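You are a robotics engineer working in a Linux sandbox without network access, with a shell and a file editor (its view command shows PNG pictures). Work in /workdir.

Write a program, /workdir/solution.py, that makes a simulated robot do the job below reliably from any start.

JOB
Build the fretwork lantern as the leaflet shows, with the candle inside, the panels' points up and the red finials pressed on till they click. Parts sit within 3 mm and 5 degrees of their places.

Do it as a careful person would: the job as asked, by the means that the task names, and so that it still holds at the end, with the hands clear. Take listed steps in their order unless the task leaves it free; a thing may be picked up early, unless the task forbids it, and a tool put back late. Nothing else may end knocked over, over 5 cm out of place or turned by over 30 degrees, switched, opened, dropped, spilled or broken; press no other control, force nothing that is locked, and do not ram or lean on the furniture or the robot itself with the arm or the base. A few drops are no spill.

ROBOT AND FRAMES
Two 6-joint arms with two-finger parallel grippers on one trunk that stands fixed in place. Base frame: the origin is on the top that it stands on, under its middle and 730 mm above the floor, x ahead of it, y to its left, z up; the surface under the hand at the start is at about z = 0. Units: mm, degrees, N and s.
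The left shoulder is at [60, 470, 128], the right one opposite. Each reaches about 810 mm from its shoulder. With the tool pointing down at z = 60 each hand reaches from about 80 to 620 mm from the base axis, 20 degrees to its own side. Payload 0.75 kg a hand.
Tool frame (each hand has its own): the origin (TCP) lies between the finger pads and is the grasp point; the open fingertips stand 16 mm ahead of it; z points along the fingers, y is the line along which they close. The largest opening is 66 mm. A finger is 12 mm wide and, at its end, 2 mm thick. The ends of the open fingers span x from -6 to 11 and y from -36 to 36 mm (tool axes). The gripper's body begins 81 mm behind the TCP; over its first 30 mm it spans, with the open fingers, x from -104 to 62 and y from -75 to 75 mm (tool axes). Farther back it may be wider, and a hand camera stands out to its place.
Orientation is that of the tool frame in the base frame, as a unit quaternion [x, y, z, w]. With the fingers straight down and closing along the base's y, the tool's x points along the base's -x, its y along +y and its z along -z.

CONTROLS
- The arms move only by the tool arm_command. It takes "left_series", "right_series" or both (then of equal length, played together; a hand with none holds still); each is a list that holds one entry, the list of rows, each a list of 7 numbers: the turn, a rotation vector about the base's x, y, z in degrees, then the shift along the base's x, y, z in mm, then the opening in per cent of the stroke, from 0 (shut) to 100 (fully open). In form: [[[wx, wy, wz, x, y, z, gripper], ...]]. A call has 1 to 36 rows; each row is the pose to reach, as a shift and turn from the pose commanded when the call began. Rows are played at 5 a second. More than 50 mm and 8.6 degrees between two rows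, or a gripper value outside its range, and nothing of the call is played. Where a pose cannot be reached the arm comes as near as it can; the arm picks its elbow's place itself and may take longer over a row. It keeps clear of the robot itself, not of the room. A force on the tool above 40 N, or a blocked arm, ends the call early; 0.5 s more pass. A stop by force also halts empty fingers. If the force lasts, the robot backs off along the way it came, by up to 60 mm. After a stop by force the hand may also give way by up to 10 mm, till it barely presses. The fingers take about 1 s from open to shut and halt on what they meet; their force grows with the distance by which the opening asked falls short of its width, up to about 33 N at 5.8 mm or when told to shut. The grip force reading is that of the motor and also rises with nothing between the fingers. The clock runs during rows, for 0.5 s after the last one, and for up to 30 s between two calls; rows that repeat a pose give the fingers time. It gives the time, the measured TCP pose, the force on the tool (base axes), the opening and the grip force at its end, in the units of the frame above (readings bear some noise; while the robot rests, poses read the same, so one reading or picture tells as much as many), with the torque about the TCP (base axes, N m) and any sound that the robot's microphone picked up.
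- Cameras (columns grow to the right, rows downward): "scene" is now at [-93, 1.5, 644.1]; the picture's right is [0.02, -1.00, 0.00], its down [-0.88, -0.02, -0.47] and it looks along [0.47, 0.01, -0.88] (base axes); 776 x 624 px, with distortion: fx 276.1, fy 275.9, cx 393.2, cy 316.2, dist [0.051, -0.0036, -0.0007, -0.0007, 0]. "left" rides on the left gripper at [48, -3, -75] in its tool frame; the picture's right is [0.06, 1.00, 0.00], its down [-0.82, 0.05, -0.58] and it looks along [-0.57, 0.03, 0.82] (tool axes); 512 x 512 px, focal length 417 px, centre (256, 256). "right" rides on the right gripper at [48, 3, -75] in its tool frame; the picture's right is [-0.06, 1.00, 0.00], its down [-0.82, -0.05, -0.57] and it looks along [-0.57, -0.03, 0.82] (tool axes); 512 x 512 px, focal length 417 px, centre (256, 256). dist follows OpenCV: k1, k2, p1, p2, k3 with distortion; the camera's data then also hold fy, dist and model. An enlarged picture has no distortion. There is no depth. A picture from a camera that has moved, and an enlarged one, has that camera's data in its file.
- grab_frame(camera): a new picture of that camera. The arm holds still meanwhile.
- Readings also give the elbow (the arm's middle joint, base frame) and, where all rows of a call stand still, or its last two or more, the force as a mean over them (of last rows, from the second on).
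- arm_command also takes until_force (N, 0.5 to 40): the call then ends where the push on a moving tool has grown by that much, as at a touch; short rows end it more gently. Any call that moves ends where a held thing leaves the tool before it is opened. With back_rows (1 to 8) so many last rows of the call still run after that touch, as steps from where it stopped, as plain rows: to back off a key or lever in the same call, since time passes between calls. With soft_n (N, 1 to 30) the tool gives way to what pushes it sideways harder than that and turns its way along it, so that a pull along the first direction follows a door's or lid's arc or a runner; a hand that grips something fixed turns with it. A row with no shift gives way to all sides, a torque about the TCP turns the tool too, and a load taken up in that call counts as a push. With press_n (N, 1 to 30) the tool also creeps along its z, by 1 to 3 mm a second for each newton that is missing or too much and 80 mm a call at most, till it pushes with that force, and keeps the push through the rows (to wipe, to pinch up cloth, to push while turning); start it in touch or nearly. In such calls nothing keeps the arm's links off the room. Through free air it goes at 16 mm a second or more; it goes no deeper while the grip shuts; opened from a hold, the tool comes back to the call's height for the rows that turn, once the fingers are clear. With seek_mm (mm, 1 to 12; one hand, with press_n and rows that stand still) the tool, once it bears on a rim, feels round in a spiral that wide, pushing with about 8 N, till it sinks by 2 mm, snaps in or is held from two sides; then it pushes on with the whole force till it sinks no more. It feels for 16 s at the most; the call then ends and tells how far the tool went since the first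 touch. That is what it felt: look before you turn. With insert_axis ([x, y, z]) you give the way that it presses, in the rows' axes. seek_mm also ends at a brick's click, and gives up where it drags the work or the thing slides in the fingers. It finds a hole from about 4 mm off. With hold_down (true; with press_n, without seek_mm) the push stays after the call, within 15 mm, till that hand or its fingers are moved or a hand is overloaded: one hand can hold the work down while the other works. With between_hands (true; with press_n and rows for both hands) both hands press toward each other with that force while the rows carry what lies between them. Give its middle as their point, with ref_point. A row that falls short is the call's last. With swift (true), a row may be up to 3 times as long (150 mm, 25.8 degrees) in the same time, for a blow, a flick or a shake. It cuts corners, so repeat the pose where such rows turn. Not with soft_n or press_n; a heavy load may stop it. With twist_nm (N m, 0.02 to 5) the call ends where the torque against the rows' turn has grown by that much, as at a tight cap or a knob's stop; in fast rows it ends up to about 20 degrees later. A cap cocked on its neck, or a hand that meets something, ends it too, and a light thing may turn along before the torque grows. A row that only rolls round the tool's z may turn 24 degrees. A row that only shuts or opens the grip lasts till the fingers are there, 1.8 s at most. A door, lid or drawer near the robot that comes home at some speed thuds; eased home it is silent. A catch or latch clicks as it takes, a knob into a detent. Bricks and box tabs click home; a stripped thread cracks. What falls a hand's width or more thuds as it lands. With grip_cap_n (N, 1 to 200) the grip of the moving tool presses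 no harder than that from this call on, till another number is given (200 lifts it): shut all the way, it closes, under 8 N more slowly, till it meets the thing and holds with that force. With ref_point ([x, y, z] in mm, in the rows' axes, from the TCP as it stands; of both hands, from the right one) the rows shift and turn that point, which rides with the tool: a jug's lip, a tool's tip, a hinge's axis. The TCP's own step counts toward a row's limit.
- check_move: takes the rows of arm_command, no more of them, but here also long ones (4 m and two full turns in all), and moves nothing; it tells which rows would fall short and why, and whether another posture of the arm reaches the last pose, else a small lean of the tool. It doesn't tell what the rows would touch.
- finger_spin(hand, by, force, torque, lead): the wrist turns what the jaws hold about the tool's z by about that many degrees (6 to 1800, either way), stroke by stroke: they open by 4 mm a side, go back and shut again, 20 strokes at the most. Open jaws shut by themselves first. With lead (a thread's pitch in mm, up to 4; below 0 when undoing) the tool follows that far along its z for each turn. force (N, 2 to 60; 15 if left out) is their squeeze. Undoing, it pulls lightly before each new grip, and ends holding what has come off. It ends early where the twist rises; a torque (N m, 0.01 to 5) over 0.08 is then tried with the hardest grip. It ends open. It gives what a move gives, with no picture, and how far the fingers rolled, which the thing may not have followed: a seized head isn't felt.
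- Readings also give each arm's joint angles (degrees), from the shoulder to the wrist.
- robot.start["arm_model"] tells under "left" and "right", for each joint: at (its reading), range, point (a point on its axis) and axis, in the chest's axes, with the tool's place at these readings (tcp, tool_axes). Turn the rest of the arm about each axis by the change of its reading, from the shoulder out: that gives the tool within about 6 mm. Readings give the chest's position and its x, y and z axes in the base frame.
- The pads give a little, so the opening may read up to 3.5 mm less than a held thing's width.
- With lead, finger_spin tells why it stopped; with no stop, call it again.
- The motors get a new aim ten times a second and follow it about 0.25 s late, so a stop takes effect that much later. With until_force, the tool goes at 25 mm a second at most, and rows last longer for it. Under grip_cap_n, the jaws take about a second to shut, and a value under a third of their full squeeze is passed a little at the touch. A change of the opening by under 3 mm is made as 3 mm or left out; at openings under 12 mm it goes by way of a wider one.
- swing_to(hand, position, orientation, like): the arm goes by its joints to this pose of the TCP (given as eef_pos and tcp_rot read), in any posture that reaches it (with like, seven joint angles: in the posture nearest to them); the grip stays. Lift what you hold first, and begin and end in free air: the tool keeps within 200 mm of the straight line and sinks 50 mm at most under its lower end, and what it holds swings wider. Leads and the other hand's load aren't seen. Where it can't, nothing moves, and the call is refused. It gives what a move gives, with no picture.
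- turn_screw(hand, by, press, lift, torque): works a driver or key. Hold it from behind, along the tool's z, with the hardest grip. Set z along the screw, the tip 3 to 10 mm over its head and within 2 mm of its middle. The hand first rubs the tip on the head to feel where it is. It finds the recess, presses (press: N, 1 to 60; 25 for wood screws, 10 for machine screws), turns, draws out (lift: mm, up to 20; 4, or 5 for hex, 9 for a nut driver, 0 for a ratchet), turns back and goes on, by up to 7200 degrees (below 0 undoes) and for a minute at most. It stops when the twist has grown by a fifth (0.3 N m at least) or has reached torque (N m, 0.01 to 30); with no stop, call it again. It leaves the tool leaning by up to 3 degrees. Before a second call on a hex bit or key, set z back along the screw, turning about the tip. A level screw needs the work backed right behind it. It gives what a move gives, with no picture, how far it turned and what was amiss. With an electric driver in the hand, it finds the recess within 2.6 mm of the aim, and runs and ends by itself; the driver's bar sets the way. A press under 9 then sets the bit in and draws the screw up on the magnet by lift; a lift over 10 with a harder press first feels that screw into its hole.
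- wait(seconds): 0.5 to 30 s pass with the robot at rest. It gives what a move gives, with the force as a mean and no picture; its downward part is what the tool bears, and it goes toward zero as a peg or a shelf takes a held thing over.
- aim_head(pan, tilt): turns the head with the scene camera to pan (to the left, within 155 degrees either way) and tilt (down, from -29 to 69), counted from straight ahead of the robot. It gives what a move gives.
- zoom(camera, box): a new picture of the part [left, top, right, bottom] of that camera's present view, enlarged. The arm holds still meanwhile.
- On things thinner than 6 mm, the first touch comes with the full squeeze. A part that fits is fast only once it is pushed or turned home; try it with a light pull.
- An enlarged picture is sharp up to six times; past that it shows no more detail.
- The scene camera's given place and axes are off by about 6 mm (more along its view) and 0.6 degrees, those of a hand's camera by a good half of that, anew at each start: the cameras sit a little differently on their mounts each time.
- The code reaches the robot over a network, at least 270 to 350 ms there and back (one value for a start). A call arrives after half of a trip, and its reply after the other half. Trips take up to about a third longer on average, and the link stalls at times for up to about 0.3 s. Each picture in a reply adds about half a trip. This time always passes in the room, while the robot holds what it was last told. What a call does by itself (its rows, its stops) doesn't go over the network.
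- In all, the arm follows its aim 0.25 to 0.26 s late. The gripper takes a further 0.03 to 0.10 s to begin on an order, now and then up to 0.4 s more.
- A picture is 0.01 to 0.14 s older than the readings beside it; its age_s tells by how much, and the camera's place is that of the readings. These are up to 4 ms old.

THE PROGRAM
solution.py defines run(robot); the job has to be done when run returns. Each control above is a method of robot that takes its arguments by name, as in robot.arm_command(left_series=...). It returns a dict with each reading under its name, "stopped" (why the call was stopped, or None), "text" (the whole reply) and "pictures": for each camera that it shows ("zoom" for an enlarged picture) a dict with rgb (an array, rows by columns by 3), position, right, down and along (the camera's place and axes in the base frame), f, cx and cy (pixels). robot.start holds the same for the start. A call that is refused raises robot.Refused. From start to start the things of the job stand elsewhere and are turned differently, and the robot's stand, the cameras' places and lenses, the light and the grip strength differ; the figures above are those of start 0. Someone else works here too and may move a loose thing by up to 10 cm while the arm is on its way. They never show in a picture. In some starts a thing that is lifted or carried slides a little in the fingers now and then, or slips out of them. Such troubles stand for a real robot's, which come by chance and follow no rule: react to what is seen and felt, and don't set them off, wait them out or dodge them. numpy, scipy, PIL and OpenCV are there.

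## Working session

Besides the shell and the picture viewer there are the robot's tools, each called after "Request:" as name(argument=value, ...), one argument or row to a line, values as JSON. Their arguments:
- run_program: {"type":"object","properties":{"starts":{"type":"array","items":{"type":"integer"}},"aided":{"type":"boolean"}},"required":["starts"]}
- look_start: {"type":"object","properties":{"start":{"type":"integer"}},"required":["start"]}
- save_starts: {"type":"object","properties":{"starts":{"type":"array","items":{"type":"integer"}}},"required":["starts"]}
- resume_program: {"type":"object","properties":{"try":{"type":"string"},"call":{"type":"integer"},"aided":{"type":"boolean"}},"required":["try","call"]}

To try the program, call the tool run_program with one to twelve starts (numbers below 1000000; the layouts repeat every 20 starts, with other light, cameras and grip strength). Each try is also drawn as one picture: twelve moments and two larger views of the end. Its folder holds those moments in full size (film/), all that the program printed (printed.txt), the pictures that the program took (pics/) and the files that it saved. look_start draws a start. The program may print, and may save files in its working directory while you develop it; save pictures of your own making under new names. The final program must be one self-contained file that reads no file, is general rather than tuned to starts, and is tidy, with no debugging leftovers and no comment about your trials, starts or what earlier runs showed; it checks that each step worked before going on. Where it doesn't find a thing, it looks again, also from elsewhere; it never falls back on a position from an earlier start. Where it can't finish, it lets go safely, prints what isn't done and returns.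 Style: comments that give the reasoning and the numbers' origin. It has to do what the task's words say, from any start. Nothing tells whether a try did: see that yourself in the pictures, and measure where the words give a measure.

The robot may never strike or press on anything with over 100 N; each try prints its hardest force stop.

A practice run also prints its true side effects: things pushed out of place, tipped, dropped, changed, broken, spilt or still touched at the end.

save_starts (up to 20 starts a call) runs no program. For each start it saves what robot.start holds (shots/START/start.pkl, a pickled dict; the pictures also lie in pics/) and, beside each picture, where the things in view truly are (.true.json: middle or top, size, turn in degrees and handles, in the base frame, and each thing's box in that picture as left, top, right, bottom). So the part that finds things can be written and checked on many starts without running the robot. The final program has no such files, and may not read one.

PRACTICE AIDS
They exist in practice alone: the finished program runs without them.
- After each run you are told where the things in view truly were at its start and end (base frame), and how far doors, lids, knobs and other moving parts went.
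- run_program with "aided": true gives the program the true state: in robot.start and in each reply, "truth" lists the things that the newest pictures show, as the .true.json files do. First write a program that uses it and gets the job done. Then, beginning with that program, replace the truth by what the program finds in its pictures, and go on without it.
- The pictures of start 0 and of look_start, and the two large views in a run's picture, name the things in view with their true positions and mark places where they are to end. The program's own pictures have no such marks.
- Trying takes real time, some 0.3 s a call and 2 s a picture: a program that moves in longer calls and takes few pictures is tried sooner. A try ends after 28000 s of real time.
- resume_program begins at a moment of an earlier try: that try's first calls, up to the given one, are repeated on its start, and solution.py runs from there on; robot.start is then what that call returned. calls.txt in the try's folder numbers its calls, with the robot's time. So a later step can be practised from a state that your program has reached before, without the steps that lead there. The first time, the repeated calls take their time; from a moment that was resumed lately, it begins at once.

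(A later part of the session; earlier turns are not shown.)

```bash
cd /workdir && ls && wc -l src/*.py && cat dev/build.py && cat dev/t_run.py && cat dev/common.py && ls runs | tail -20
```

```text
dev
pics
runs
shots
solution.py
src
start0
   116 src/a_geom.py
   148 src/b_shape.py
   208 src/c_parts.py
   177 src/d_fit.py
   260 src/e_arm.py
    87 src/f_calib.py
   170 src/g_survey.py
   212 src/h_plan.py
   346 src/i_cell.py
   449 src/j_job.py
  2173 total
"""build.py [tail...]: solution.py = src/*.py (+ a development tail); with no tail, lines marked '# dev' are dropped"""
import glob,sys
text=''.join(open(f).read() for f in sorted(glob.glob('/workdir/src/*.py')))
if len(sys.argv)==1: text=''.join(l for l in text.splitlines(True) if not l.rstrip().endswith('# dev'))
for t in sys.argv[1:]:
    text+='\n\n'+open(t).read()
open('/workdir/solution.py','w').write(text)
compile(text,'solution.py','exec')
print(len(text.split('\n')),'lines')
def run(robot):
    job=begin(robot,Job)
    try: job.build()
    finally:
        job.finish(); log('END cpu',time.process_time())
# ---- development helpers ----
import pickle,time,sys,os
np.set_printoptions(precision=2,suppress=True,linewidth=200)
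class Counted:
    def __init__(s,robot,n=0): s.__dict__.update(r=robot,n=n,start=robot.start,Refused=robot.Refused,clock=0.)
    def __getattr__(s,k):
        def call(**a):
            s.n+=1; r=getattr(s.r,k)(**a); s.clock=r.get('clock',s.clock)
            odd=[l for l in r['text'].split('\n') if not l.startswith(('left_','right_','chest','head','clock','left joints allow','right joints allow','stops so far'))] if k not in('zoom','grab_frame') else []
            if odd or r['stopped']: log('   !',k,r['stopped'],odd)
            s.last=r
            return r
        return call
ROBOT=[None]
def log(*a):
    with open('log.txt','a') as f: print('%d %.0f'%(ROBOT[0].n,ROBOT[0].clock),*a,file=f)
class Pk(pickle.Pickler):
    def persistent_id(s,o):
        if isinstance(o,Counted): return 'robot'
        if isinstance(o,Kind): return o.name
        if isinstance(o,Rest): return [(k.name,i) for k in KIT for i,r in enumerate(k.rests) if r is o][0]
        if isinstance(o,type) and o.__name__ in globals() and globals()[o.__name__] is o: return '#'+o.__name__
class Un(pickle.Unpickler):
    def persistent_load(s,i):
        K={k.name:k for k in KIT}
        return ROBOT[0] if i=='robot' else K[i[0]].rests[i[1]] if isinstance(i,tuple) else globals()[i[1:]] if i[0]=='#' else K[i]
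def checkpoint(job,name):
    with open('cp_%s.pkl'%name,'wb') as f: Pk(f).dump((ROBOT[0].n,job))
    log('checkpoint',name)
def begin(robot,cls):
    ROBOT[0]=Counted(robot)
    if robot.start['clock']>0:
        n,job=Un(open(open('/workdir/dev/resume.txt').read().strip(),'rb')).load(); ROBOT[0].n=n
        return job
    return cls(ROBOT[0])
def brief(T): return np.r_[T[:3,3],to_rotvec(T[:3,:3])].round(1).tolist()
_overview=overview
def overview(robot):
    v=_overview(robot); pickle.dump(dict(rgb=cv2.imencode('.png',v.rgb)[1],position=v.pose[:3,3],right=v.pose[:3,0],down=v.pose[:3,1],along=v.pose[:3,2],f=v.f,cx=v.centre[0]+.5,cy=v.centre[1]+.5),open('ov%d.pkl'%ROBOT[0].n,'wb')); return v
_fit_pose=fit_pose
FITS=[]
_vi=View.__init__
def _v(self,p):
    _vi(self,p); self.n=ROBOT[0].n
View.__init__=_v
DRAW=[True]
def fit_pose(views,shape,guess,sigma,others=(),tries=1500):
    f=_fit_pose(views,shape,guess,sigma,others,tries)
    if views[0].rgb.shape[1]<1000:
        name=next((k.name for k in KIT if k.shape is shape),'lantern'); each=[]
        for v in views:
            m=Matches(v,shape,f.pose,others,np.eye(6)*1e-3)
            if not m.count: each.append('-'); continue
            hit=((np.abs(m.offset)<2*np.hypot(.55,.1*m.scale)[:,None])&(m.strength>.25)).any(axis=1)
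            each.append('%d:%d/%d'%(v.n,hit.sum(),m.count))
            if not DRAW[0] or (name=='lantern' and np.ndim(sigma)==1 and sigma[2]<.1): continue
            if not hasattr(v,'drawn'): v.drawn=cv2.resize(v.rgb,None,fx=1.5,fy=1.5,interpolation=cv2.INTER_CUBIC)
            for u,h in zip(m.uv,hit): cv2.circle(v.drawn,tuple(int(x) for x in np.round(((u+.5)*1.5-.5)*16)),16,(0,255,255) if h else (255,0,255),-1,cv2.LINE_AA,4)
            os.makedirs('fit',exist_ok=True); cv2.imwrite('fit/%04d.jpg'%v.n,v.drawn[...,::-1])
        with open('fits.txt','a') as o: print(views[0].n,name,'%.2f'%f.support,*each,'moved',difference(f.pose,guess),'sd',f.sigma,file=o)
    return f
_play=Arm.play
def _p(self,aims):
    try: _play(self,aims)
    finally:
        with open('plays.txt','a') as f: print(ROBOT[0].n,self.side,*self.aim.round(3),*self.q.round(3),*self.reply[self.name+'_wrist_force'],*self.reply[self.name+'_torque'],file=f)
Arm.play=_p
030_start18
030_start2
030_start6
030_start7
030_start8
031_start14
032_start10
032_start13
032_start20
032_start21
032_start25
032_start31
032_start34
032_start36
032_start37
032_start39
032_start6
032_start8
033_start15
034_start15
```

```bash
cd /workdir && cat src/j_job.py
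```

```text
# ----------------------------------------------------------------------------
# The job.
# ----------------------------------------------------------------------------
class Job(Table):
    GUIDES = {CANDLE: CUP, PANEL: POST, ROOF: POST, FINIAL: ROOF, COWL: ROOF}       # what each kind goes into
    RELAY = 4.0         # the price of setting a part down and taking it anew
    ELBOW_ROOM = 135.0  # loose parts nearer to the lantern's axis can't be taken once it stands

    def __init__(self, robot):
        super().__init__(robot)
        self.site, self.placed = None, False

    # -- where to build --
    @staticmethod
    def rise(kind):
        """How far above its seat a part is clear of the lantern."""
        return kind.entry + (PIN if kind is PANEL else 0) + 10

    def lift(self, thing):
        if self.built() and apart(thing.pose, self.foot.pose) < FOOT.radius and thing.pose[2, 3] > 12:
            return self.rise(thing.kind)
        return 28 if thing.rest.rack else 12

    @staticmethod
    def gaps(points, solids):
        """The room round each of these points."""
        flat = points.reshape(-1, 3)
        return np.min([solid.distance(apply(inv(T), flat)) for solid, T in solids], axis=0).reshape(points.shape[:-1])

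    def choose_site(self):
        """The place for the foot at which the arms can best bring every part to its seat."""
        sites = [frame([x, y, 0], rot_z(a)) for x in range(130, 350, 15) for y in range(-150, 200, 15) for a in range(0, 90, 15)]
        sites = np.array([self.foot.pose] + sites)
        small = [thing for thing in self.loose() if thing.kind.round]
        rim = np.array([(x, y, 10, 1) for x in range(-64, 65, 16) for y in range(-64, 65, 16)])
        room = self.gaps((rim @ sites.transpose(0, 2, 1))[..., :3], self.solids(but=small + [self.foot])).min(axis=1)
        room[0] = 30.0
        sites, price = sites[room > 8], np.maximum(25 - room[room > 8], 0) / 10
        price[1:] += self.RELAY / 2
        for thing in small:
            price += self.RELAY / 2 * np.array([self.in_the_way(thing, site) for site in sites])
        for kind in (POST, PANEL, ROOF, FINIAL, COWL, CUP):
            sources = [handling(self.arms, kind, [thing.pose], self.lift(thing))[0] for thing in self.loose(kind)]
            for seat in kind.seats if sources else []:
                there = handling(self.arms, kind, sites @ seat, self.rise(kind))
                relayed = there.min(axis=1) + (self.RELAY / 2 if kind.standing else np.inf)
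                direct = [(there + here - here.min()).min(axis=1) if np.isfinite(here.min()) else relayed for here in sources]
                price += np.minimum(direct, relayed).mean(axis=0) * (1.0 if kind.standing is None else 0.5)
            sites, price = (k[np.argsort(price)[:300]] for k in (sites, price))
        # The head should see every panel's face, not its edge.
        sight = np.degrees(np.arctan2(*(sites[:, :2, 3] - self.head.eye[:2]).T[::-1]))
        price += np.maximum(25 - np.abs(wrap([yaw_of(site) for site in sites] - sight, 90)), 0) / 10
        self.site = sites[price.argmin()]
        log('site', brief(self.site), round(price.min(), 1), 'foot', brief(self.foot.pose))  # dev

    def in_the_way(self, thing, site):
        if thing.kind in (CUP, CANDLE):         # these are taken while the foot is still bare
            return np.abs(apply(inv(site), thing.pose[:3, 3])[:2]).max() < 64 + thing.kind.radius + 14
        return apart(thing.pose, site) < self.ELBOW_ROOM + thing.kind.radius

    # -- bringing parts --
    def plan(self, thing, goals, rise, holds=None):
        return make_plan(self.ready, self.solids(but=[thing]), thing, self.lift(thing), goals, rise, holds)

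    def free_spots(self, thing):
        """Poses in which a thing can stand out of the lantern's way, each with a price for being cramped or far."""
        kind, site = thing.kind, self.foot.pose if self.built() else self.site
        spots = np.array([frame([x, y, 0], rot_z(a)) for x in range(110, 440, 20) for y in range(-340, 341, 20)
                          for a in ([0] if kind.round else [0, 30, 60])])
        room = self.gaps(spots[:, :3, 3] + 10 * UP, self.solids(but=[thing])) - kind.radius
        free = (room > 15) & ((thing is self.foot) | (lengths(spots[:, :3, 3] - site[:3, 3]) > self.ELBOW_ROOM + kind.radius + 10))
        spots = spots[free]
        return spots, np.maximum(50 - room[free], 0) / 15 + lengths(spots[:, :3, 3] - thing.pose[:3, 3]) / 400

    def plan_relay(self, thing, goals, rise):
        """A plan that stands a thing on a free spot from which it can be brought to one of goals,
        at the cost of both moves."""
        kind = thing.kind
        if kind.standing is None:
            return None
        spots, price = self.free_spots(thing)
        there = handling(self.ready, kind, spots, 12)
        price += (there + handling(self.ready, kind, [thing.pose], self.lift(thing))).min(axis=1)
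        price += (handling(self.arms, kind, spots, 12) + handling(self.arms, kind, goals, rise).min(axis=0)).min(axis=1)
        best = None
        for k in np.argsort(price)[:5]:
            first = np.isfinite(price[k]) and self.plan(thing, [spots[k]], 12)
            second = first and make_plan(self.arms, self.solids(but=[thing]), Thing(kind, spots[k], kind.standing), 12, goals, rise)
            if second:
                first.cost += second.cost + self.RELAY
                best = first if best is None or first.cost < best.cost else best
        return best

    def plan_righting(self, thing, goals, rise):
        """For a thing that has tumbled: a plan to let go of it so nearly upright that it stands,
        or else lying so that it can be brought to one of goals. One grasp turns it by 100 degrees at the most."""
        kind = thing.kind
        spots, price = self.free_spots(thing)
        price += handling(self.ready, kind, spots, 12).min(axis=1)
        price += np.maximum(90 - self.gaps(spots[:, :3, 3] + 10 * UP, self.solids(but=[thing])), 0) / 20
        spots, holds = spots[np.argsort(price)[:60:10]], kind.holds + steep_holds(kind)
        for tilt in [*filter(kind.rights_itself, (0, 15, 30, 45)), 90]:
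            poses = np.array([spot @ frame(R=rot_z(yaw)) @ kind.tipped(tilt) @ frame(R=rot_z(roll)) for spot in spots
                              for yaw in range(0, 360, 30) for roll in (QUARTERS if kind is POST else [0])])
            if tilt == 90:
                onward = (handling(self.arms, kind, poses, 12) + handling(self.arms, kind, goals, rise).min(axis=0)).min(axis=1)
                poses = poses[onward < onward.min() + 1]
            plan = len(poses) and self.plan(thing, poses, 12, holds)
            if plan:
                return plan
        return None

    def fetch(self, things, goals, rise):
        """Takes one of the things in a grasp that serves for one of goals, by way of a free spot if need be."""
        for thing in things:
            if not thing.sure:
                self.examine(thing)
        for _ in range(7):
            direct = min(filter(None, (self.plan(thing, goals, rise) for thing in things)), key=lambda p: p.cost, default=None)
            plans = [direct] if direct else []
            if not direct or direct.cost > 2 * self.RELAY:
                plans += filter(None, (self.plan_relay(thing, goals, rise) for thing in things))
            if not plans:
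                plans += filter(None, (self.plan_righting(thing, goals, rise) for thing in things if thing.tumbled))
            if not plans:
                raise Trouble(f"neither arm can bring the {things[0].kind.name} to its place")
            plan = min(plans, key=lambda p: p.cost)
            log(plan.thing.kind.name, 'direct' if plan is direct else 'RELAY', plan.arm.name, round(plan.cost, 1), 'lean', round(180 - tilt_of(plan.grasp)), brief(plan.thing.pose @ plan.turn), brief(plan.goal))  # dev
            if self.take(plan, self.lift(plan.thing)):
                if plan is direct:
                    return plan.arm
                self.set_down(plan.arm, plan.goal)
        raise Trouble(f"the {things[0].kind.name} can't be got hold of")

    def station(self, arm, goals, rise):
        """Of the held part's poses at goals, the best one for the way that it is held now."""
        kind = arm.load.kind
        goal = best_station(Room(arm, self.solids(), kind.opening), kind, goals, inv(arm.hold), rise, held=True)[1]
        if goal is None:
            raise Trouble(f"the {kind.name} can't be put in its place as it is held")
        return goal

    def clear_site(self):
        for _ in range(12):
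            thing = next((t for t in self.loose() if t.kind.round and self.in_the_way(t, self.site)), None)
            plan = thing and self.plan_relay(thing, [shifted(self.site @ seat, thing.kind.proud * UP) for seat in thing.kind.seats], self.rise(thing.kind))
            if not plan:
                return
            log(thing.kind.name, 'ASIDE', plan.arm.name, round(plan.cost, 1), 'lean', round(180 - tilt_of(plan.grasp)), brief(plan.thing.pose @ plan.turn), brief(plan.goal))  # dev
            if self.take(plan, self.lift(thing)):
                self.set_down(plan.arm, plan.goal)

    def on_site(self, within):
        """Whether the foot is within so many millimetres, and as many degrees, of its site."""
        turn = wrap(yaw_of(self.foot.pose) - yaw_of(self.site), 90)
        return apart(self.foot.pose, self.site) < within and abs(turn) < within and tilt_of(self.foot.pose) < 4

    def place_foot(self):
        """Clears the site and brings the foot there; and again if someone moves the foot while it is bare."""
        self.needed(FOOT)
        if self.built() or self.placed and self.on_site(20):
            return
        if self.busy and self.busy.load is not self.foot:
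            self.put_back(self.busy)
        if not self.busy:
            self.clear_site()
        if self.busy or not self.on_site(6):
            arm = self.busy or self.fetch([self.foot], [self.site], 12)
            self.set_down(arm, self.station(arm, [self.site], 12))
        self.calibrate_all()
        self.placed = True

    # -- putting parts in --
    def guides(self, kind, place):
        return [g for g in self.built(self.GUIDES.get(kind, FOOT)) if apart(g.place, place) < 70]

    def watch(self, arm, kind, place):
        """Pictures from the hand and from the head, which tell how the lantern stands.
        What is left of each camera's error is taken out by fitting the lantern in its picture."""
        parts = [part for part in self.built() if KIT.index(part.kind) < KIT.index(kind) and not part.kind.round]
        lantern, others = self.lantern(parts), self.solids(but=[self.foot] + parts)
        views = [arm.look(), self.head_shot(apply(self.foot.pose @ place, 0.5 * kind.entry * UP))]
        if arm.load:
            arm.load.pose = arm.carried
            others += arm.load.solids()
        fit = fit_pose(views[1:], lantern, self.foot.pose, [1.5, 1.5, 0.03, 0.02, 0.02, 1.0], others, tries=500)
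        if fit.support > 0.6 and fit.count > 40:
            self.put(self.foot, upright(shifted(fit.pose, -fit.pose[2, 3] * UP)))
        fits = [fit_pose([view], lantern, self.foot.pose, [0.7, 0.7, 0.5, 0.1, 0.1, 0.15], others, tries=400) for view in views]
        found = [(view, fit) for view, fit in zip(views, fits) if fit.support > 0.55 and fit.count > 20]
        if not found:
            raise Trouble("the lantern isn't where it was")
        for view, fit in found:
            view.correct(self.foot.pose @ inv(fit.pose))
        return views

    def mouth(self, views, kind, place):
        """A part's pose as it first touches its place, allowing for how the parts that guide it stand just now."""
        T, guides = shifted(place, kind.entry * UP), self.guides(kind, place)
        if guides:
            points = np.array([[*(g.place if g.kind is POST else T)[:2, 3], T[2, 3]] for g in guides])
            moved = []
            for guide, point in zip(guides, points):
                fit = self.fit(views, guide, [guide.pose], [0.4, 0.4, 0.1, 0.4, 0.4, 0.1 if guide.kind.round else 0.8])
                seat = inv(self.foot.pose) @ fit.pose if fit.support > 0.7 else guide.seat
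                moved.append(apply(seat @ inv(guide.place), point) - point)
            levers = points - T[:3, 3]
            turn = np.cross(levers, moved)[:, 2].sum() / ((levers ** 2).sum() + 1.0)
            T = nudged(T, np.r_[np.mean(moved, axis=0)[:2], 0, 0, 0, np.degrees(turn)])
            log('      guides', np.array(moved)[:, :2].ravel())  # dev
        return self.foot.pose @ T

    def enter(self, arm, place, turn):
        """Gets the held part's tips into their holes. The arm lands within about half a millimetre of its aim, which
        is all the play there is, so it touches down lightly, looks, and tries again with the miss taken out.
        Returns where the arm's readings put the part, less where it is seen."""
        thing, kind = arm.load, arm.load.kind
        middle, bias, planned = kind.tips.mean(axis=0), None, arm.hold
        for attempt in range(16):
            views = self.watch(arm, kind, place)
            self.see_load(arm, views, 0.5)
            if norm(difference(arm.hold, planned)[3:]) > 8:
                raise Trouble(f"the {kind.name} has swung round in the fingers")
            mouth = self.mouth(views, kind, place) @ turn
            offset = apply(arm.carried, middle) - apply(thing.pose, middle)
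            miss = apply(thing.pose, kind.tips) - apply(mouth, kind.tips)
            log('   try', attempt, 'miss', miss.mean(axis=0), round(miss[:, 2].max(), 1), 'turn', difference(thing.pose, mouth)[3:], 'F', arm.reply[arm.name + '_wrist_force'], 'reg', offset)  # dev
            if attempt == 0:
                bias = offset
            elif miss[:, 2].max() < -2.0:
                return offset
            else:
                bias = bias - 0.4 * np.clip(miss.mean(axis=0), -1.5, 1.5) * (1, 1, 0)
                arm.slide(shifted(arm.tool, 4 * UP), pace=3, free=False)
            T = shifted(mouth, bias) @ inv(arm.hold)
            if attempt == 0 and kind is PANEL:          # there are only 2 mm between its ends and the pins
                arm.settle(shifted(T, (PIN + 6) * UP), apply(arm.hold, middle), within=1.0, tries=2)
            arm.slide(shifted(T, 5 * UP), pace=4)
            arm.settle(shifted(T, 5 * UP), apply(arm.hold, middle), within=0.7, tries=2)
            for push in (4.5, 7.5, 10.5):       # the joints may also stick short of their aim, with nothing touched
                arm.slide(shifted(T, -push * UP), pace=1.5, free=False)
                if arm.tool[2, 3] - T[2, 3] < -2.8 or arm.pressure > 1.5:
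                    break
        raise Trouble(f"the {kind.name} won't go into its place")

    def lower(self, arm, place, goal):
        """Lowers the part to the goal in stages, each checked, and leans on it with 5 to 10 N if it sticks.
        The soft arm presses with about 0.7 N for each millimetre by which its aim lies beyond."""
        thing, kind = arm.load, arm.load.kind
        for stage in np.r_[np.arange(arm.carried[2, 3] - goal[2, 3] - 14, 10, -28), 0]:
            near = stage + (4.0 if stage else 2.0 + kind.proud)
            for push in (0.0 if stage else 3.0, 8.0, 14.0):
                arm.slide(shifted(goal, (stage - push) * UP) @ inv(arm.hold), pace=3, free=False)
                log('   lower', round(stage), push, difference(arm.carried, goal), arm.reply[arm.name + '_wrist_force'])  # dev
                if arm.carried[2, 3] - goal[2, 3] < near:
                    break
                self.see_load(arm, self.watch(arm, kind, place), 0.5)       # it may only have slid in the fingers
                log('   looked', round(thing.pose[2, 3] - place[2, 3], 1))  # dev
                if thing.pose[2, 3] - place[2, 3] < near:
                    break
            else:
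                if stage or thing.pose[2, 3] - place[2, 3] > 0.3 * kind.entry:      # else it will drop home by itself
                    raise Trouble(f"the {kind.name} sticks on its way in")

    def bring(self, kind, place):
        """Fetches a part, lowers it into its place and lets go of it."""
        goals, rise = [shifted(self.foot.pose @ place, kind.proud * UP)], self.rise(kind) - kind.proud
        arm = self.busy or self.fetch(self.needed(kind), goals, rise)
        thing, goal = arm.load, self.station(arm, goals, rise)
        turn = inv(goals[0]) @ goal
        self.go(arm, arm.joints_for(shifted(goal, rise * UP) @ inv(arm.hold)))
        arm.snapped = False
        offset = self.enter(arm, place, turn)
        self.lower(arm, place, shifted(self.foot.pose @ place @ turn, offset))
        thing.place = thing.seat = place
        thing.done = kind is FINIAL and arm.snapped
        self.leave(arm)
        return thing

    def sits(self, thing):
        """Looks whether a part sits in its place: in the hand's and the head's picture together,
        or else in either alone, since the two may disagree by a millimetre."""
        kind, place = thing.kind, thing.place
        views = self.watch(min(self.arms, key=lambda arm: apart(arm.tool, self.foot.pose)), kind, place)
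        middle, sigma = kind.core.mean(axis=0), [1.0, 1.0, 1.0, 0.7, 0.7, 0.1 if kind.round else 1.0]
        for some, enough in ((views, 0.8), (views[1:], 0.7), (views[:1], 0.7)):
            fit = self.fit(some, thing, [shifted(self.foot.pose @ place, kind.proud * UP)], sigma)
            seat = inv(self.foot.pose) @ fit.pose
            log('   left at', round(fit.support, 2), fit.count, difference(seat, place), len(some))  # dev
            if (fit.support > enough and fit.count > 25 and tilt_of(seat) < 4
                    and norm(apply(seat, middle) - apply(place, middle)) < 3.0 + kind.proud):
                thing.pose, thing.seat = fit.pose, seat
                return True
        return False

    def press_on(self, finial):
        """Presses a finial on with the end of the shut fingers, since it would slide in their grip.
        It clicks at 10 to 20 N."""
        ways = []
        for arm, lean in itertools.product(self.ready, (0, 10, -10, 20, -20, 30, -30)):
            R, point = pointing(0, lean), TIP + (5.5 * np.sign(lean), 0, 0)         # the end's lowest point
            touch = frame(FINIAL_HEIGHT * UP - R @ point, R)
            room = Room(arm, self.solids(but=[finial]), 0.0)
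            price, pose = best_station(room, FINIAL, [upright(finial.pose)], touch, 15)
            if pose is not None:
                ways.append((price + (lean / 10) ** 2 + apart(arm.tool, pose) / 200, arm, point, pose @ touch))
        if not ways:
            raise Trouble("neither arm can press on the finial")
        _, arm, point, T = min(ways, key=lambda way: way[0])
        self.use(arm)
        self.go(arm, arm.joints_for(shifted(T, 15 * UP)), opening=0.0)
        arm.snapped = False
        arm.slide(shifted(T, 5 * UP), pace=4)
        arm.settle(shifted(T, 5 * UP), point, within=1.0, tries=3)
        arm.slide(T, pace=2, free=False)
        for force in range(9, 37, 3):
            arm.bear(arm.readings(T), point, force)
            log('   press', arm.name, force, apply(arm.tool, point) - apply(T, point), difference(arm.tool, T)[3:], arm.reply[arm.name + '_wrist_force'])  # dev
            if arm.snapped or arm.pressure > 27:      # the robot stops at 40 N
                break
        finial.done = arm.snapped
        arm.bear(arm.readings(T), point, 0)
        arm.draw_back(20)
        if not finial.done:
            raise Trouble("the finial didn't click")

    def install(self, kind, place):
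        """Fills a place; tried again, it goes on from where it got to."""
        self.place_foot()
        thing = next((part for part in self.built(kind) if np.allclose(part.place, place)), None)
        thing = thing or self.bring(kind, place)
        if not thing.done and not self.sits(thing):
            self.use(None)          # the hand may have been in the head's way
            if not self.sits(thing):
                thing.pose = self.fit([self.head_shot(thing.pose[:3, 3])], thing, [thing.pose], [2, 2, 5, 3, 3, 2], 2500).pose
                thing.seat = thing.place = None
                raise Trouble(f"the {kind.name} doesn't sit in its place")
        if kind is FINIAL and not thing.done:
            self.press_on(thing)
        thing.done = True

    # -- when things go wrong --
    def put_back(self, arm):
        """Stands the held thing on a free spot, or lowers it into the rack that it came from, and lets go."""
        thing, kind = arm.load, arm.load.kind
        if not thing.rest.rack:
            spots, price = self.free_spots(thing)
            goals = spots[np.argsort(price)[:40]] @ kind.tipped(0)
            goal = best_station(Room(arm, self.solids(), kind.opening), kind, goals, inv(arm.hold), 12, held=True)[1]
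            return self.set_down(arm, thing.home if goal is None else goal)
        home = self.station(arm, [thing.home], 28)
        self.go(arm, arm.joints_for(shifted(home, 30 * UP) @ inv(arm.hold)))
        for aside in ((0, 0), (0, 0), (1.5, 0), (-1.5, 0), (0, 1), (0, -1), (3, 0), (-3, 0)):
            self.see_load(arm, [arm.look()], 0.5)
            above = shifted(home @ frame([*aside, 0]), 24 * UP) @ inv(arm.hold)
            arm.settle(above, apply(arm.hold, kind.tips.mean(axis=0)), within=0.7, tries=3)
            arm.slide(shifted(above, -27 * UP), pace=3, free=False)
            if arm.carried[2, 3] - home[2, 3] < 6:
                return self.leave(arm)
            arm.slide(above, pace=4, free=False)
        raise Trouble(f"the {kind.name} won't go back into its rack")

    def recover(self):
        """Takes stock: what the fingers still hold, and where everything else is."""
        for arm in self.arms:
            arm.relax()
            if arm.load and arm.opening < min(0.4 * arm.load.kind.width, 3.0):
                self.forget(arm.load)
                arm.load = arm.hold = None
            if not arm.load and arm.asked == 0:
                arm.grip(min(arm.opening + 14, Arm.STROKE))
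                arm.draw_back(BACK_OFF)
        self.locate()

    def insist(self, step, *arguments):
        """Tries a step till it works, eight times at the most. Returns whether it did.
        A part that has failed twice in one grasp is put back, to be taken anew."""
        for attempt in range(8):
            try:
                if attempt:
                    self.recover()
                if self.busy and attempt % 2 == 0:
                    self.put_back(self.busy)
                step(*arguments)
                checkpoint(self, step.__name__ + str(len(self.built())))  # dev
                return True
            except Trouble as trouble:
                print(f"Trouble: {trouble}.")
                log('TROUBLE', trouble)  # dev
        return False

    # -- the whole of it --
    def find_foot(self):
        self.survey()
        self.needed(FOOT)
        self.calibrate_all()

    def find_kit(self):
        self.survey()
        for kind in KIT:
            if self.lacking(kind):
                self.hunt(kind)
        self.choose_site()

    def unfilled(self, kind):
        filled = [part.place for part in self.built(kind) if part.done]
        return [place for place in kind.seats if not any(np.allclose(place, other) for other in filled)]

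    def build(self):
        for step in (self.find_foot, self.find_kit, self.place_foot):
            if step.__name__ in self.__dict__.setdefault('steps', []): continue  # dev
            self.steps.append(step.__name__)  # dev
            if not self.insist(step):
                return
        for kind in KIT[1:]:
            for place in self.unfilled(kind):
                if not self.insist(self.install, kind, place):
                    return

    def lay_down(self, arm):
        """Lowers the held thing to a free spot of the table, just as it hangs, and lets go."""
        spots, price = self.free_spots(arm.load)
        hanging = frame(R=arm.carried[:3, :3])
        hanging[2, 3] = -apply(hanging, arm.load.kind.cloud)[:, 2].min()
        goal = self.station(arm, spots[np.argsort(price)[:60]] @ hanging, 12)
        self.go(arm, arm.joints_for(shifted(goal, 12 * UP) @ inv(arm.hold)))
        arm.slide(shifted(goal, -2 * UP) @ inv(arm.hold), pace=3, free=False)
        self.leave(arm)

    def finish(self):
        """Empties the hands and takes them clear."""
        for step in (self.put_back, self.lay_down, self.use):
            try:
                if self.busy or step == self.use:
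                    step(self.busy)
            except Trouble as trouble:
                print(f"Trouble: {trouble}.")
        left = [f"{kind.name} ({len(self.unfilled(kind))})" for kind in KIT[1:] if self.unfilled(kind)]
        print("Not yet built in: " + ", ".join(left) if left else "The lantern is built.")


def run(robot):
    job = Job(robot)
    try:
        job.build()
    finally:
        job.finish()
```

```bash
cd /workdir && cat src/i_cell.py
```

```text
# ----------------------------------------------------------------------------
# The work table: what stands on it, and the moves that every step is made of.
# ----------------------------------------------------------------------------
class Table:
    def __init__(self, robot):
        self.robot = robot
        self.rng = np.random.default_rng(0)
        self.arms = [Arm(robot, "left"), Arm(robot, "right")]
        self.calibration = Calibration(self.arms)
        self.things, self.lost, self.leaflet, self.racks = [], [], [], []
        self.foot = None
        robot.aim_head(pan=0, tilt=62)          # from here on the head stays still, so that it can be calibrated
        self.head = View(robot.grab_frame(camera="scene")["pictures"]["scene"])

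    # -- what is where --
    def solids(self, but=()):
        """All that stands on the table."""
        but = [*but, *(arm.load for arm in self.arms)]
        return STAND + self.leaflet + self.racks + [s for thing in self.things if thing not in but for s in thing.solids()]

    def loose(self, kind=None):
        return [thing for thing in self.things if kind in (None, thing.kind) and thing.seat is None]

    def built(self, kind=None):
        return [thing for thing in self.things if kind in (None, thing.kind) and thing.seat is not None]

    def lacking(self, kind):
        return kind.count - sum(thing.kind is kind for thing in self.things)

    @property
    def busy(self):
        """The arm that holds something, if any."""
        return next((arm for arm in self.arms if arm.load), None)

    def forget(self, thing):
        self.things.remove(thing)
        self.lost.append(thing)
        if thing is self.foot:
            self.foot = None

    def lantern(self, parts):
        """The foot and these parts as one shape."""
        shape = FOOT.shape
        for part in parts:
            shape = shape.joined(part.kind.shape, part.seat)
        return shape

    def put(self, thing, pose):
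        thing.pose = pose
        if thing is self.foot:
            for part in self.built():
                part.pose = pose @ part.seat

    def fit(self, views, thing, guesses, sigma, tries=700):
        """The best fit of a thing from any of these guesses, with everything else hiding it."""
        others = self.solids(but=[thing])
        others += [s for arm in self.arms if arm.load not in (None, thing) for s in arm.load.solids()]
        fits = [fit_pose(views, thing.kind.shape, guess, sigma, others, tries) for guess in guesses]
        return max(fits, key=lambda fit: fit.merit)

    # -- the head's view --
    def head_shot(self, point):
        """The sharpest picture that the head can give of what is round a point."""
        half = self.head.size / 12
        middle = np.clip(self.head.project(point), half, self.head.size - half)
        view = View(self.robot.zoom(camera="scene", box=np.r_[middle - half, middle + half].tolist())["pictures"]["zoom"])
        view.pose, view.screens = self.head.pose, [s for arm in self.arms for s in arm.solids()]
        return view

    def find(self, view, kind, count, anywhere, but=None):
        """Poses and rests of up to count further parts in a picture: as the kit is laid out, or however they are."""
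        known = [thing for thing in self.things if thing not in (but, *(arm.load for arm in self.arms))]
        floors = []
        if anywhere and (kind.round or kind is POST):       # their colour shows against the foot and the roof
            floors = self.racks + [s for thing in known if thing.kind in (FOOT, ROOF) for s in thing.solids()]
        search = Search(view, self.leaflet + [s for thing in known for s in thing.solids()], floors)
        racked = [thing.pose for thing in self.loose(kind) if thing.rest.rack and thing in known]
        return search.find(kind, count, kind.rests + kind.leanings if anywhere else kind.rests[:1], racked)

    def search(self, view, anywhere):
        """Looks in a picture for the parts that are lacking."""
        for kind in (POST, PANEL, FOOT, ROOF, COWL, CUP, CANDLE, FINIAL):       # the tall ones hide the others
            for pose, rest in self.find(view, kind, self.lacking(kind), anywhere) if self.lacking(kind) else []:
                thing = Thing(kind, pose, rest, sure=not anywhere or bool(rest.rack))
                thing.tried = next((old.tried for old in self.lost if old.kind is kind and apart(old.pose, pose) < 15), [])
                self.things.append(thing)
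                self.racks += [(rest.rack, upright(pose))] if rest.rack else []
                log('   found', kind.name, (kind.rests + kind.leanings).index(rest), brief(pose))  # dev
        self.foot = next(iter(self.loose(FOOT)), None)

    def overview(self):
        self.use(self.busy)
        view = overview(self.robot)
        view.pose, view.screens = self.head.pose, [s for arm in self.arms for s in arm.solids()]
        return view

    def survey(self):
        """Finds the leaflet and the kit as it is laid out, with its racks."""
        view = self.overview()
        self.things, self.racks = [self.foot] if self.foot else [], []
        self.leaflet = find_leaflet(view)
        self.search(view, anywhere=False)

    def locate(self):
        """Makes sure that everything is where it was, and looks for what isn't."""
        view = self.overview()
        self.follow_lantern(view)
        for thing in self.loose():
            if thing is not self.foot and thing not in [arm.load for arm in self.arms]:
                fit = self.fit([view], thing, [thing.pose], np.multiply(thing.rest.sigma, (0.7, 0.7, 0.3, 1, 1, 0.4)))
                if fit.support < 0.55 and fit.count > 15:
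                    log('   gone', thing.kind.name, brief(thing.pose), fit.support, fit.count)  # dev
                    self.forget(thing)
                elif fit.support > 0.7 and apart(fit.pose, thing.pose) > 3:
                    thing.pose = fit.pose
        self.search(view, anywhere=True)

    def follow_lantern(self, view):
        """Finds the lantern again, though it may have been moved by 10 cm and turned."""
        if self.foot is None or self.foot in [arm.load for arm in self.arms]:
            return
        parts, here = self.built(), self.foot.pose
        shape, others = self.lantern(parts), self.solids(but=[self.foot] + parts)
        fit = fit_pose([view], shape, here, [3, 3, 0.3, 0.1, 0.1, 2], others)
        if fit.support < 0.65:
            search = Search(view, [])
            likeness = [(kind, search.likeness(kind)) for kind in {FOOT} | {part.kind for part in parts}]
            core = {kind: np.vstack([apply(part.seat, kind.core) for part in parts if part.kind is kind] or [kind.core])
                    for kind, _ in likeness}
            guesses = [nudged(here, [x, y, 0, 0, 0, a]) for x in range(-120, 121, 8) for y in range(-120, 121, 8)
                       for a in range(-40, 45, 10)]
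            guesses.sort(key=lambda T: -sum(sample(image, view.project(apply(T, core[kind]))).sum() for kind, image in likeness))
            fit = max((fit_pose([view], shape, T, [5, 5, 0.3, 0.1, 0.1, 5], [], tries=700) for T in guesses[:12]),
                      key=lambda fit: fit.merit)
        if fit.support < 0.55 and parts:
            raise Trouble("the lantern is not to be seen")
        if fit.support < 0.55:
            self.forget(self.foot)
        elif apart(fit.pose, here) > 2 or abs(difference(fit.pose, here)[5]) > 1:
            log('   lantern moved', difference(fit.pose, here))  # dev
            self.put(self.foot, upright(shifted(fit.pose, -fit.pose[2, 3] * UP)))

    def needed(self, kind):
        """The loose parts of a kind, of which there must be one."""
        if not self.loose(kind):
            self.hunt(kind)
        if not self.loose(kind):
            raise Trouble(f"no {kind.name} is to be seen")
        return self.loose(kind)

    def hunt(self, kind):
        """Looks for a lacking part with the hands' cameras, first where the head can't see."""
        points = table_grid(25.0).reshape(-1, 3) + 10 * UP
        points = points[(points[:, 0] < 520) & (np.abs(points[:, 1]) < 420)]
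        solids, wanted = self.solids(), self.lacking(kind)
        worth = 1.0 + 12 * hidden(self.head.eye, points, solids + [s for arm in self.arms for s in arm.solids()], 8.0)
        for arm in [self.arms[0]] * 4 + [self.arms[1]] * 4:
            if self.lacking(kind) < wanted:
                return
            self.use(arm)
            room, view, best = self.room(arm), View(self.robot.start["pictures"][arm.name]), None
            for q in arm.viewpoints(points, 330, 450, self.rng)[:80]:
                view.pose = arm.camera_at(q)
                seen = view.shows(points, 25) & (view.project(points)[:, 1] < 300) & (lengths(points - view.eye) < 550)
                seen[seen] = ~hidden(view.eye, points[seen], solids, 5.0)
                if (best is None or worth @ seen > worth @ best[1]) and room.at(q, 45.0) >= 45.0:
                    best = (q, seen)
            if best:
                self.go(arm, best[0], Arm.STROKE)
                worth[best[1]] *= 0.1
                self.search(arm.look(), anywhere=True)

    # -- moves --
    def room(self, arm):
        others = [s for other in self.arms if other is not arm for s in other.solids()]
        return Room(arm, self.solids() + others, max(arm.opening, arm.asked), arm.load and arm.load.kind, arm.hold)

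    def go(self, arm, q, opening=None):
        if q is None:
            raise Trouble(f"the {arm.name} arm can't reach that far")
        arm.fix_aim()
        arm.asked = arm.asked if opening is None else opening
        arm.follow(self.room(arm).route(q))

    def use(self, arm):
        """Parks every other arm beside its own base, where it is out of the way and of the head's view."""
        for other in self.arms:
            q = other.joints_for(frame([250, -430 * other.side, 260], pointing(0)))
            if other is not arm and np.abs(q - other.q).max() > 8:
                self.go(other, q)

    # -- calibration --
    def calibrate(self, arm):
        """Looks at the foot from one posture after another, each the most telling, till none tells much."""
        cal, misses = self.calibration, 0
        for _ in range(10):
            room, solids = self.room(arm), self.solids(but=[self.foot])
            marks = apply(cal.foot, [(*c, FOOT_TOP) for c in CORNERS + square(62)])
            choice = [q for q in arm.viewpoints([apply(cal.foot, FOOT_TOP * UP)], 230, 360, self.rng)[:70]
                      if hidden(arm.camera_at(q)[:3, 3], marks, solids, 3.0).sum() < 2 and room.at(q, 45.0) >= 45.0][:35]
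            q = max(choice, key=lambda q: cal.worth(arm, q) - np.abs(q - arm.q).max() / 150, default=None)
            if q is None or cal.worth(arm, q) < 1.0:
                return
            self.use(arm)
            self.go(arm, q)
            misses = 0 if cal.observe(arm, arm.look(), solids) else misses + 1
            if misses > 1:
                raise Trouble("the foot isn't where it was")
            self.put(self.foot, cal.foot)

    def calibrate_all(self):
        """First the arms; then the head's camera, good to 6 mm and 0.6 degrees, is made to agree with them."""
        vague = not self.calibration.sights
        self.calibration.new_place(upright(shifted(self.foot.pose, -self.foot.pose[2, 3] * UP)), 8 if vague else 3, 1.5)
        for arm in sorted(self.arms, key=lambda arm: apart(arm.tool, self.foot.pose)):
            self.calibrate(arm)
        self.use(None)
        view = self.head_shot(self.foot.pose[:3, 3])
        spread = spread_about(frame(view.eye), self.foot.pose, [5, 5, 7, 0.5, 0.5, 0.5]) * (1.0 if vague else 0.16)
        fit = fit_pose([view], FOOT.shape, self.foot.pose, spread, self.solids(but=[self.foot]), tries=5000)
        if fit.support < 0.65:
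            raise Trouble("the foot isn't where it was")
        self.head.correct(self.foot.pose @ inv(fit.pose))
        log('calibrated', brief(self.foot.pose), difference(fit.pose, self.foot.pose), [sum(s[0] is arm for s in self.calibration.sights) for arm in self.arms], *[arm.errors for arm in self.arms])  # dev

    @property
    def ready(self):
        """The arms that have seen enough of the foot to be trusted."""
        return [arm for arm in self.arms if sum(sight[0] is arm for sight in self.calibration.sights) >= 3]

    # -- taking and leaving --
    def see(self, thing, view):
        """Puts a thing's pose right from a hand's picture, in which it may also turn up elsewhere or in another rest."""
        kind, before = thing.kind, thing.pose
        if thing.sure:
            # Only from close by is it clear which way a post's grooves face.
            guesses = [before @ frame(R=rot_z(a)) for a in (QUARTERS if kind is POST else [0])]
            fit = self.fit([view], thing, guesses, [*thing.rest.sigma[:5], min(thing.rest.sigma[5], 3)], 2500)
            log('   seen', round(fit.support, 2), difference(fit.pose, before))  # dev
            if fit.support > 0.7:
                thing.pose = fit.pose
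                return
        found = self.find(view, kind, 1, anywhere=True, but=thing)
        if not found:
            self.forget(thing)
            raise Trouble(f"the {kind.name} isn't where it was")
        (thing.pose, thing.rest), thing.sure = found[0], True
        log('   refound', kind.name, (kind.rests + kind.leanings).index(thing.rest), brief(thing.pose))  # dev
        if apart(thing.pose, before) > 15:
            thing.tried = []

    def examine(self, thing):
        """Takes a hand's camera to a thing: from afar it can't be told how a fallen part lies."""
        core, solids = apply(thing.pose, thing.kind.core), self.solids(but=[thing])
        for arm in sorted(self.ready, key=lambda arm: norm(arm.shoulder - core[0])):
            room, near = self.room(arm), 150 + 2 * thing.kind.radius
            choice = [q for q in arm.viewpoints([core.mean(axis=0)], near, near + 90, self.rng)[:80]
                      if not hidden(arm.camera_at(q)[:3, 3], core, solids, 2.0).any() and room.at(q, 30.0) >= 30.0]
            if choice:
                self.use(arm)
                self.go(arm, min(choice, key=lambda q: strain(arm, arm.tool_at(q), 0)), Arm.STROKE)
                return self.see(thing, arm.look())

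    def see_load(self, arm, views, sigma):
        """Finds how the hand holds its part. The first picture is the hand's own.
        A part may slide down and swing between the pads, but it can hardly move across them."""
        thing, tool = arm.load, views[0].tool
        guess, pad = tool @ arm.hold, tool @ frame(PAD)
        fit = self.fit(views, thing, [guess], spread_about(pad, guess, [sigma] * 6))
        for enough, slides, swings, spread in ((0.92, (0, 5, 10), [0], [2.5, 0.6, 2.5, 1.2, 2.5, 0.8]),
                                               (0.7, (0, 10, 20), range(-45, 46, 15), [4, 1, 4, 2, 5, 1.5])):
            if fit.support < enough:
                guesses = [shifted(pad @ frame(R=rot_y(swing)) @ inv(pad) @ guess, -slide * UP)
                           for slide in slides for swing in swings]
                other = self.fit(views, thing, guesses, spread_about(pad, guess, spread), 7500 // len(guesses))
                fit = other if other.merit > fit.merit + 0.15 * fit.count else fit
        if fit.support < 0.65 and len(views) > 1:       # the cameras disagree: go by the nearer one
            return self.see_load(arm, views[:1], sigma)
        if fit.support < 0.6:
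            raise Trouble(f"the {thing.kind.name} isn't in the fingers as it should be")
        if norm(difference(fit.pose @ inv(guess) @ pad, pad)[:3]) > 2.5 or norm(difference(fit.pose, guess)[3:]) > 4: log('   SLID', round(fit.support, 2), difference(fit.pose @ inv(guess) @ pad, pad))  # dev
        thing.pose, arm.hold = fit.pose, inv(tool) @ fit.pose

    def vantage(self, arm, T):
        """The nearest posture back along the fingers from T at which the hand has 12 mm to spare."""
        room = self.room(arm)
        for back, up in itertools.product(np.arange(BACK_OFF, 140, 10), (0, 15)):
            q = arm.joints_for(shifted(T, up * UP - back * T[:3, 2]))
            if q is not None and room.at(q, 12.0) >= 12.0:
                return q
        return arm.joints_for(shifted(T, -BACK_OFF * T[:3, 2]))

    def take(self, plan, lift):
        """Looks at the thing from close by, grips it and lifts it.
        Returns False, with the thing's pose put right, if that isn't what the plan counted on."""
        arm, thing, kind = plan.arm, plan.thing, plan.thing.kind
        before, turn = thing.pose, plan.turn
        self.use(arm)
        thing.tried.append((arm, plan.grasp))
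        self.go(arm, self.vantage(arm, before @ turn @ plan.grasp), kind.opening)
        self.see(thing, arm.look())
        if apart(thing.pose, before) > 5 or norm(difference(thing.pose, before)[3:]) > 8:
            del thing.tried[-1:]
            return False
        T = thing.pose @ turn @ plan.grasp
        arm.slide(shifted(T, -25 * T[:3, 2]), pace=8)
        arm.slide(T, pace=6)
        if norm(difference(arm.tool, T)[:3]) > 8:
            raise Trouble(f"the fingers can't get round the {kind.name}")
        arm.settle(T, PAD, within=1.0, tries=2)
        hold = inv(arm.tool) @ thing.pose @ turn
        hold[1, 3] = inv(plan.grasp)[1, 3]          # the fingers centre what they close on
        arm.grip(0.0)
        if not max(kind.width - 4.5, 1.2) < arm.opening < kind.width + 1.5:        # the pads give by up to 3.5 mm
            raise Trouble(f"the fingers didn't close on the {kind.name}")
        arm.load, arm.hold, thing.home = thing, hold, thing.pose @ turn
        arm.slide(shifted(arm.tool, lift * UP), pace=4, free=False)
        self.see_load(arm, [arm.look()], 1.5)
        log('   hold', difference(arm.hold, inv(plan.grasp)), arm.opening)  # dev
        return True

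    def leave(self, arm):
        """Opens the fingers and draws them back. The thing is taken to stay where the hand had it."""
        thing = arm.load
        thing.pose, arm.load, arm.hold = arm.carried, None, None
        arm.grip(thing.kind.opening)
        arm.draw_back(BACK_OFF)

    def set_down(self, arm, goal):
        """Puts the held thing on the table, and looks how it stays there."""
        thing = arm.load
        self.go(arm, arm.joints_for(shifted(goal, 12 * UP) @ inv(arm.hold)))
        for push in (2.0, 5.0, 8.0):
            self.see_load(arm, [arm.look()], 0.5)
            arm.slide(shifted(goal, -push * UP) @ inv(arm.hold), pace=3, free=False)
            if arm.carried[2, 3] - goal[2, 3] < 1.5 + push / 4:
                break
        else:
            raise Trouble(f"something lies where the {thing.kind.name} was to go")
        self.leave(arm)
        thing.rest, thing.tried = thing.kind.standing, []
        thing.sure = tilt_of(goal) < 1 and thing.rest is not None
        thing.pose = upright(thing.pose) if thing.sure else thing.pose
        self.see(thing, arm.look())
```

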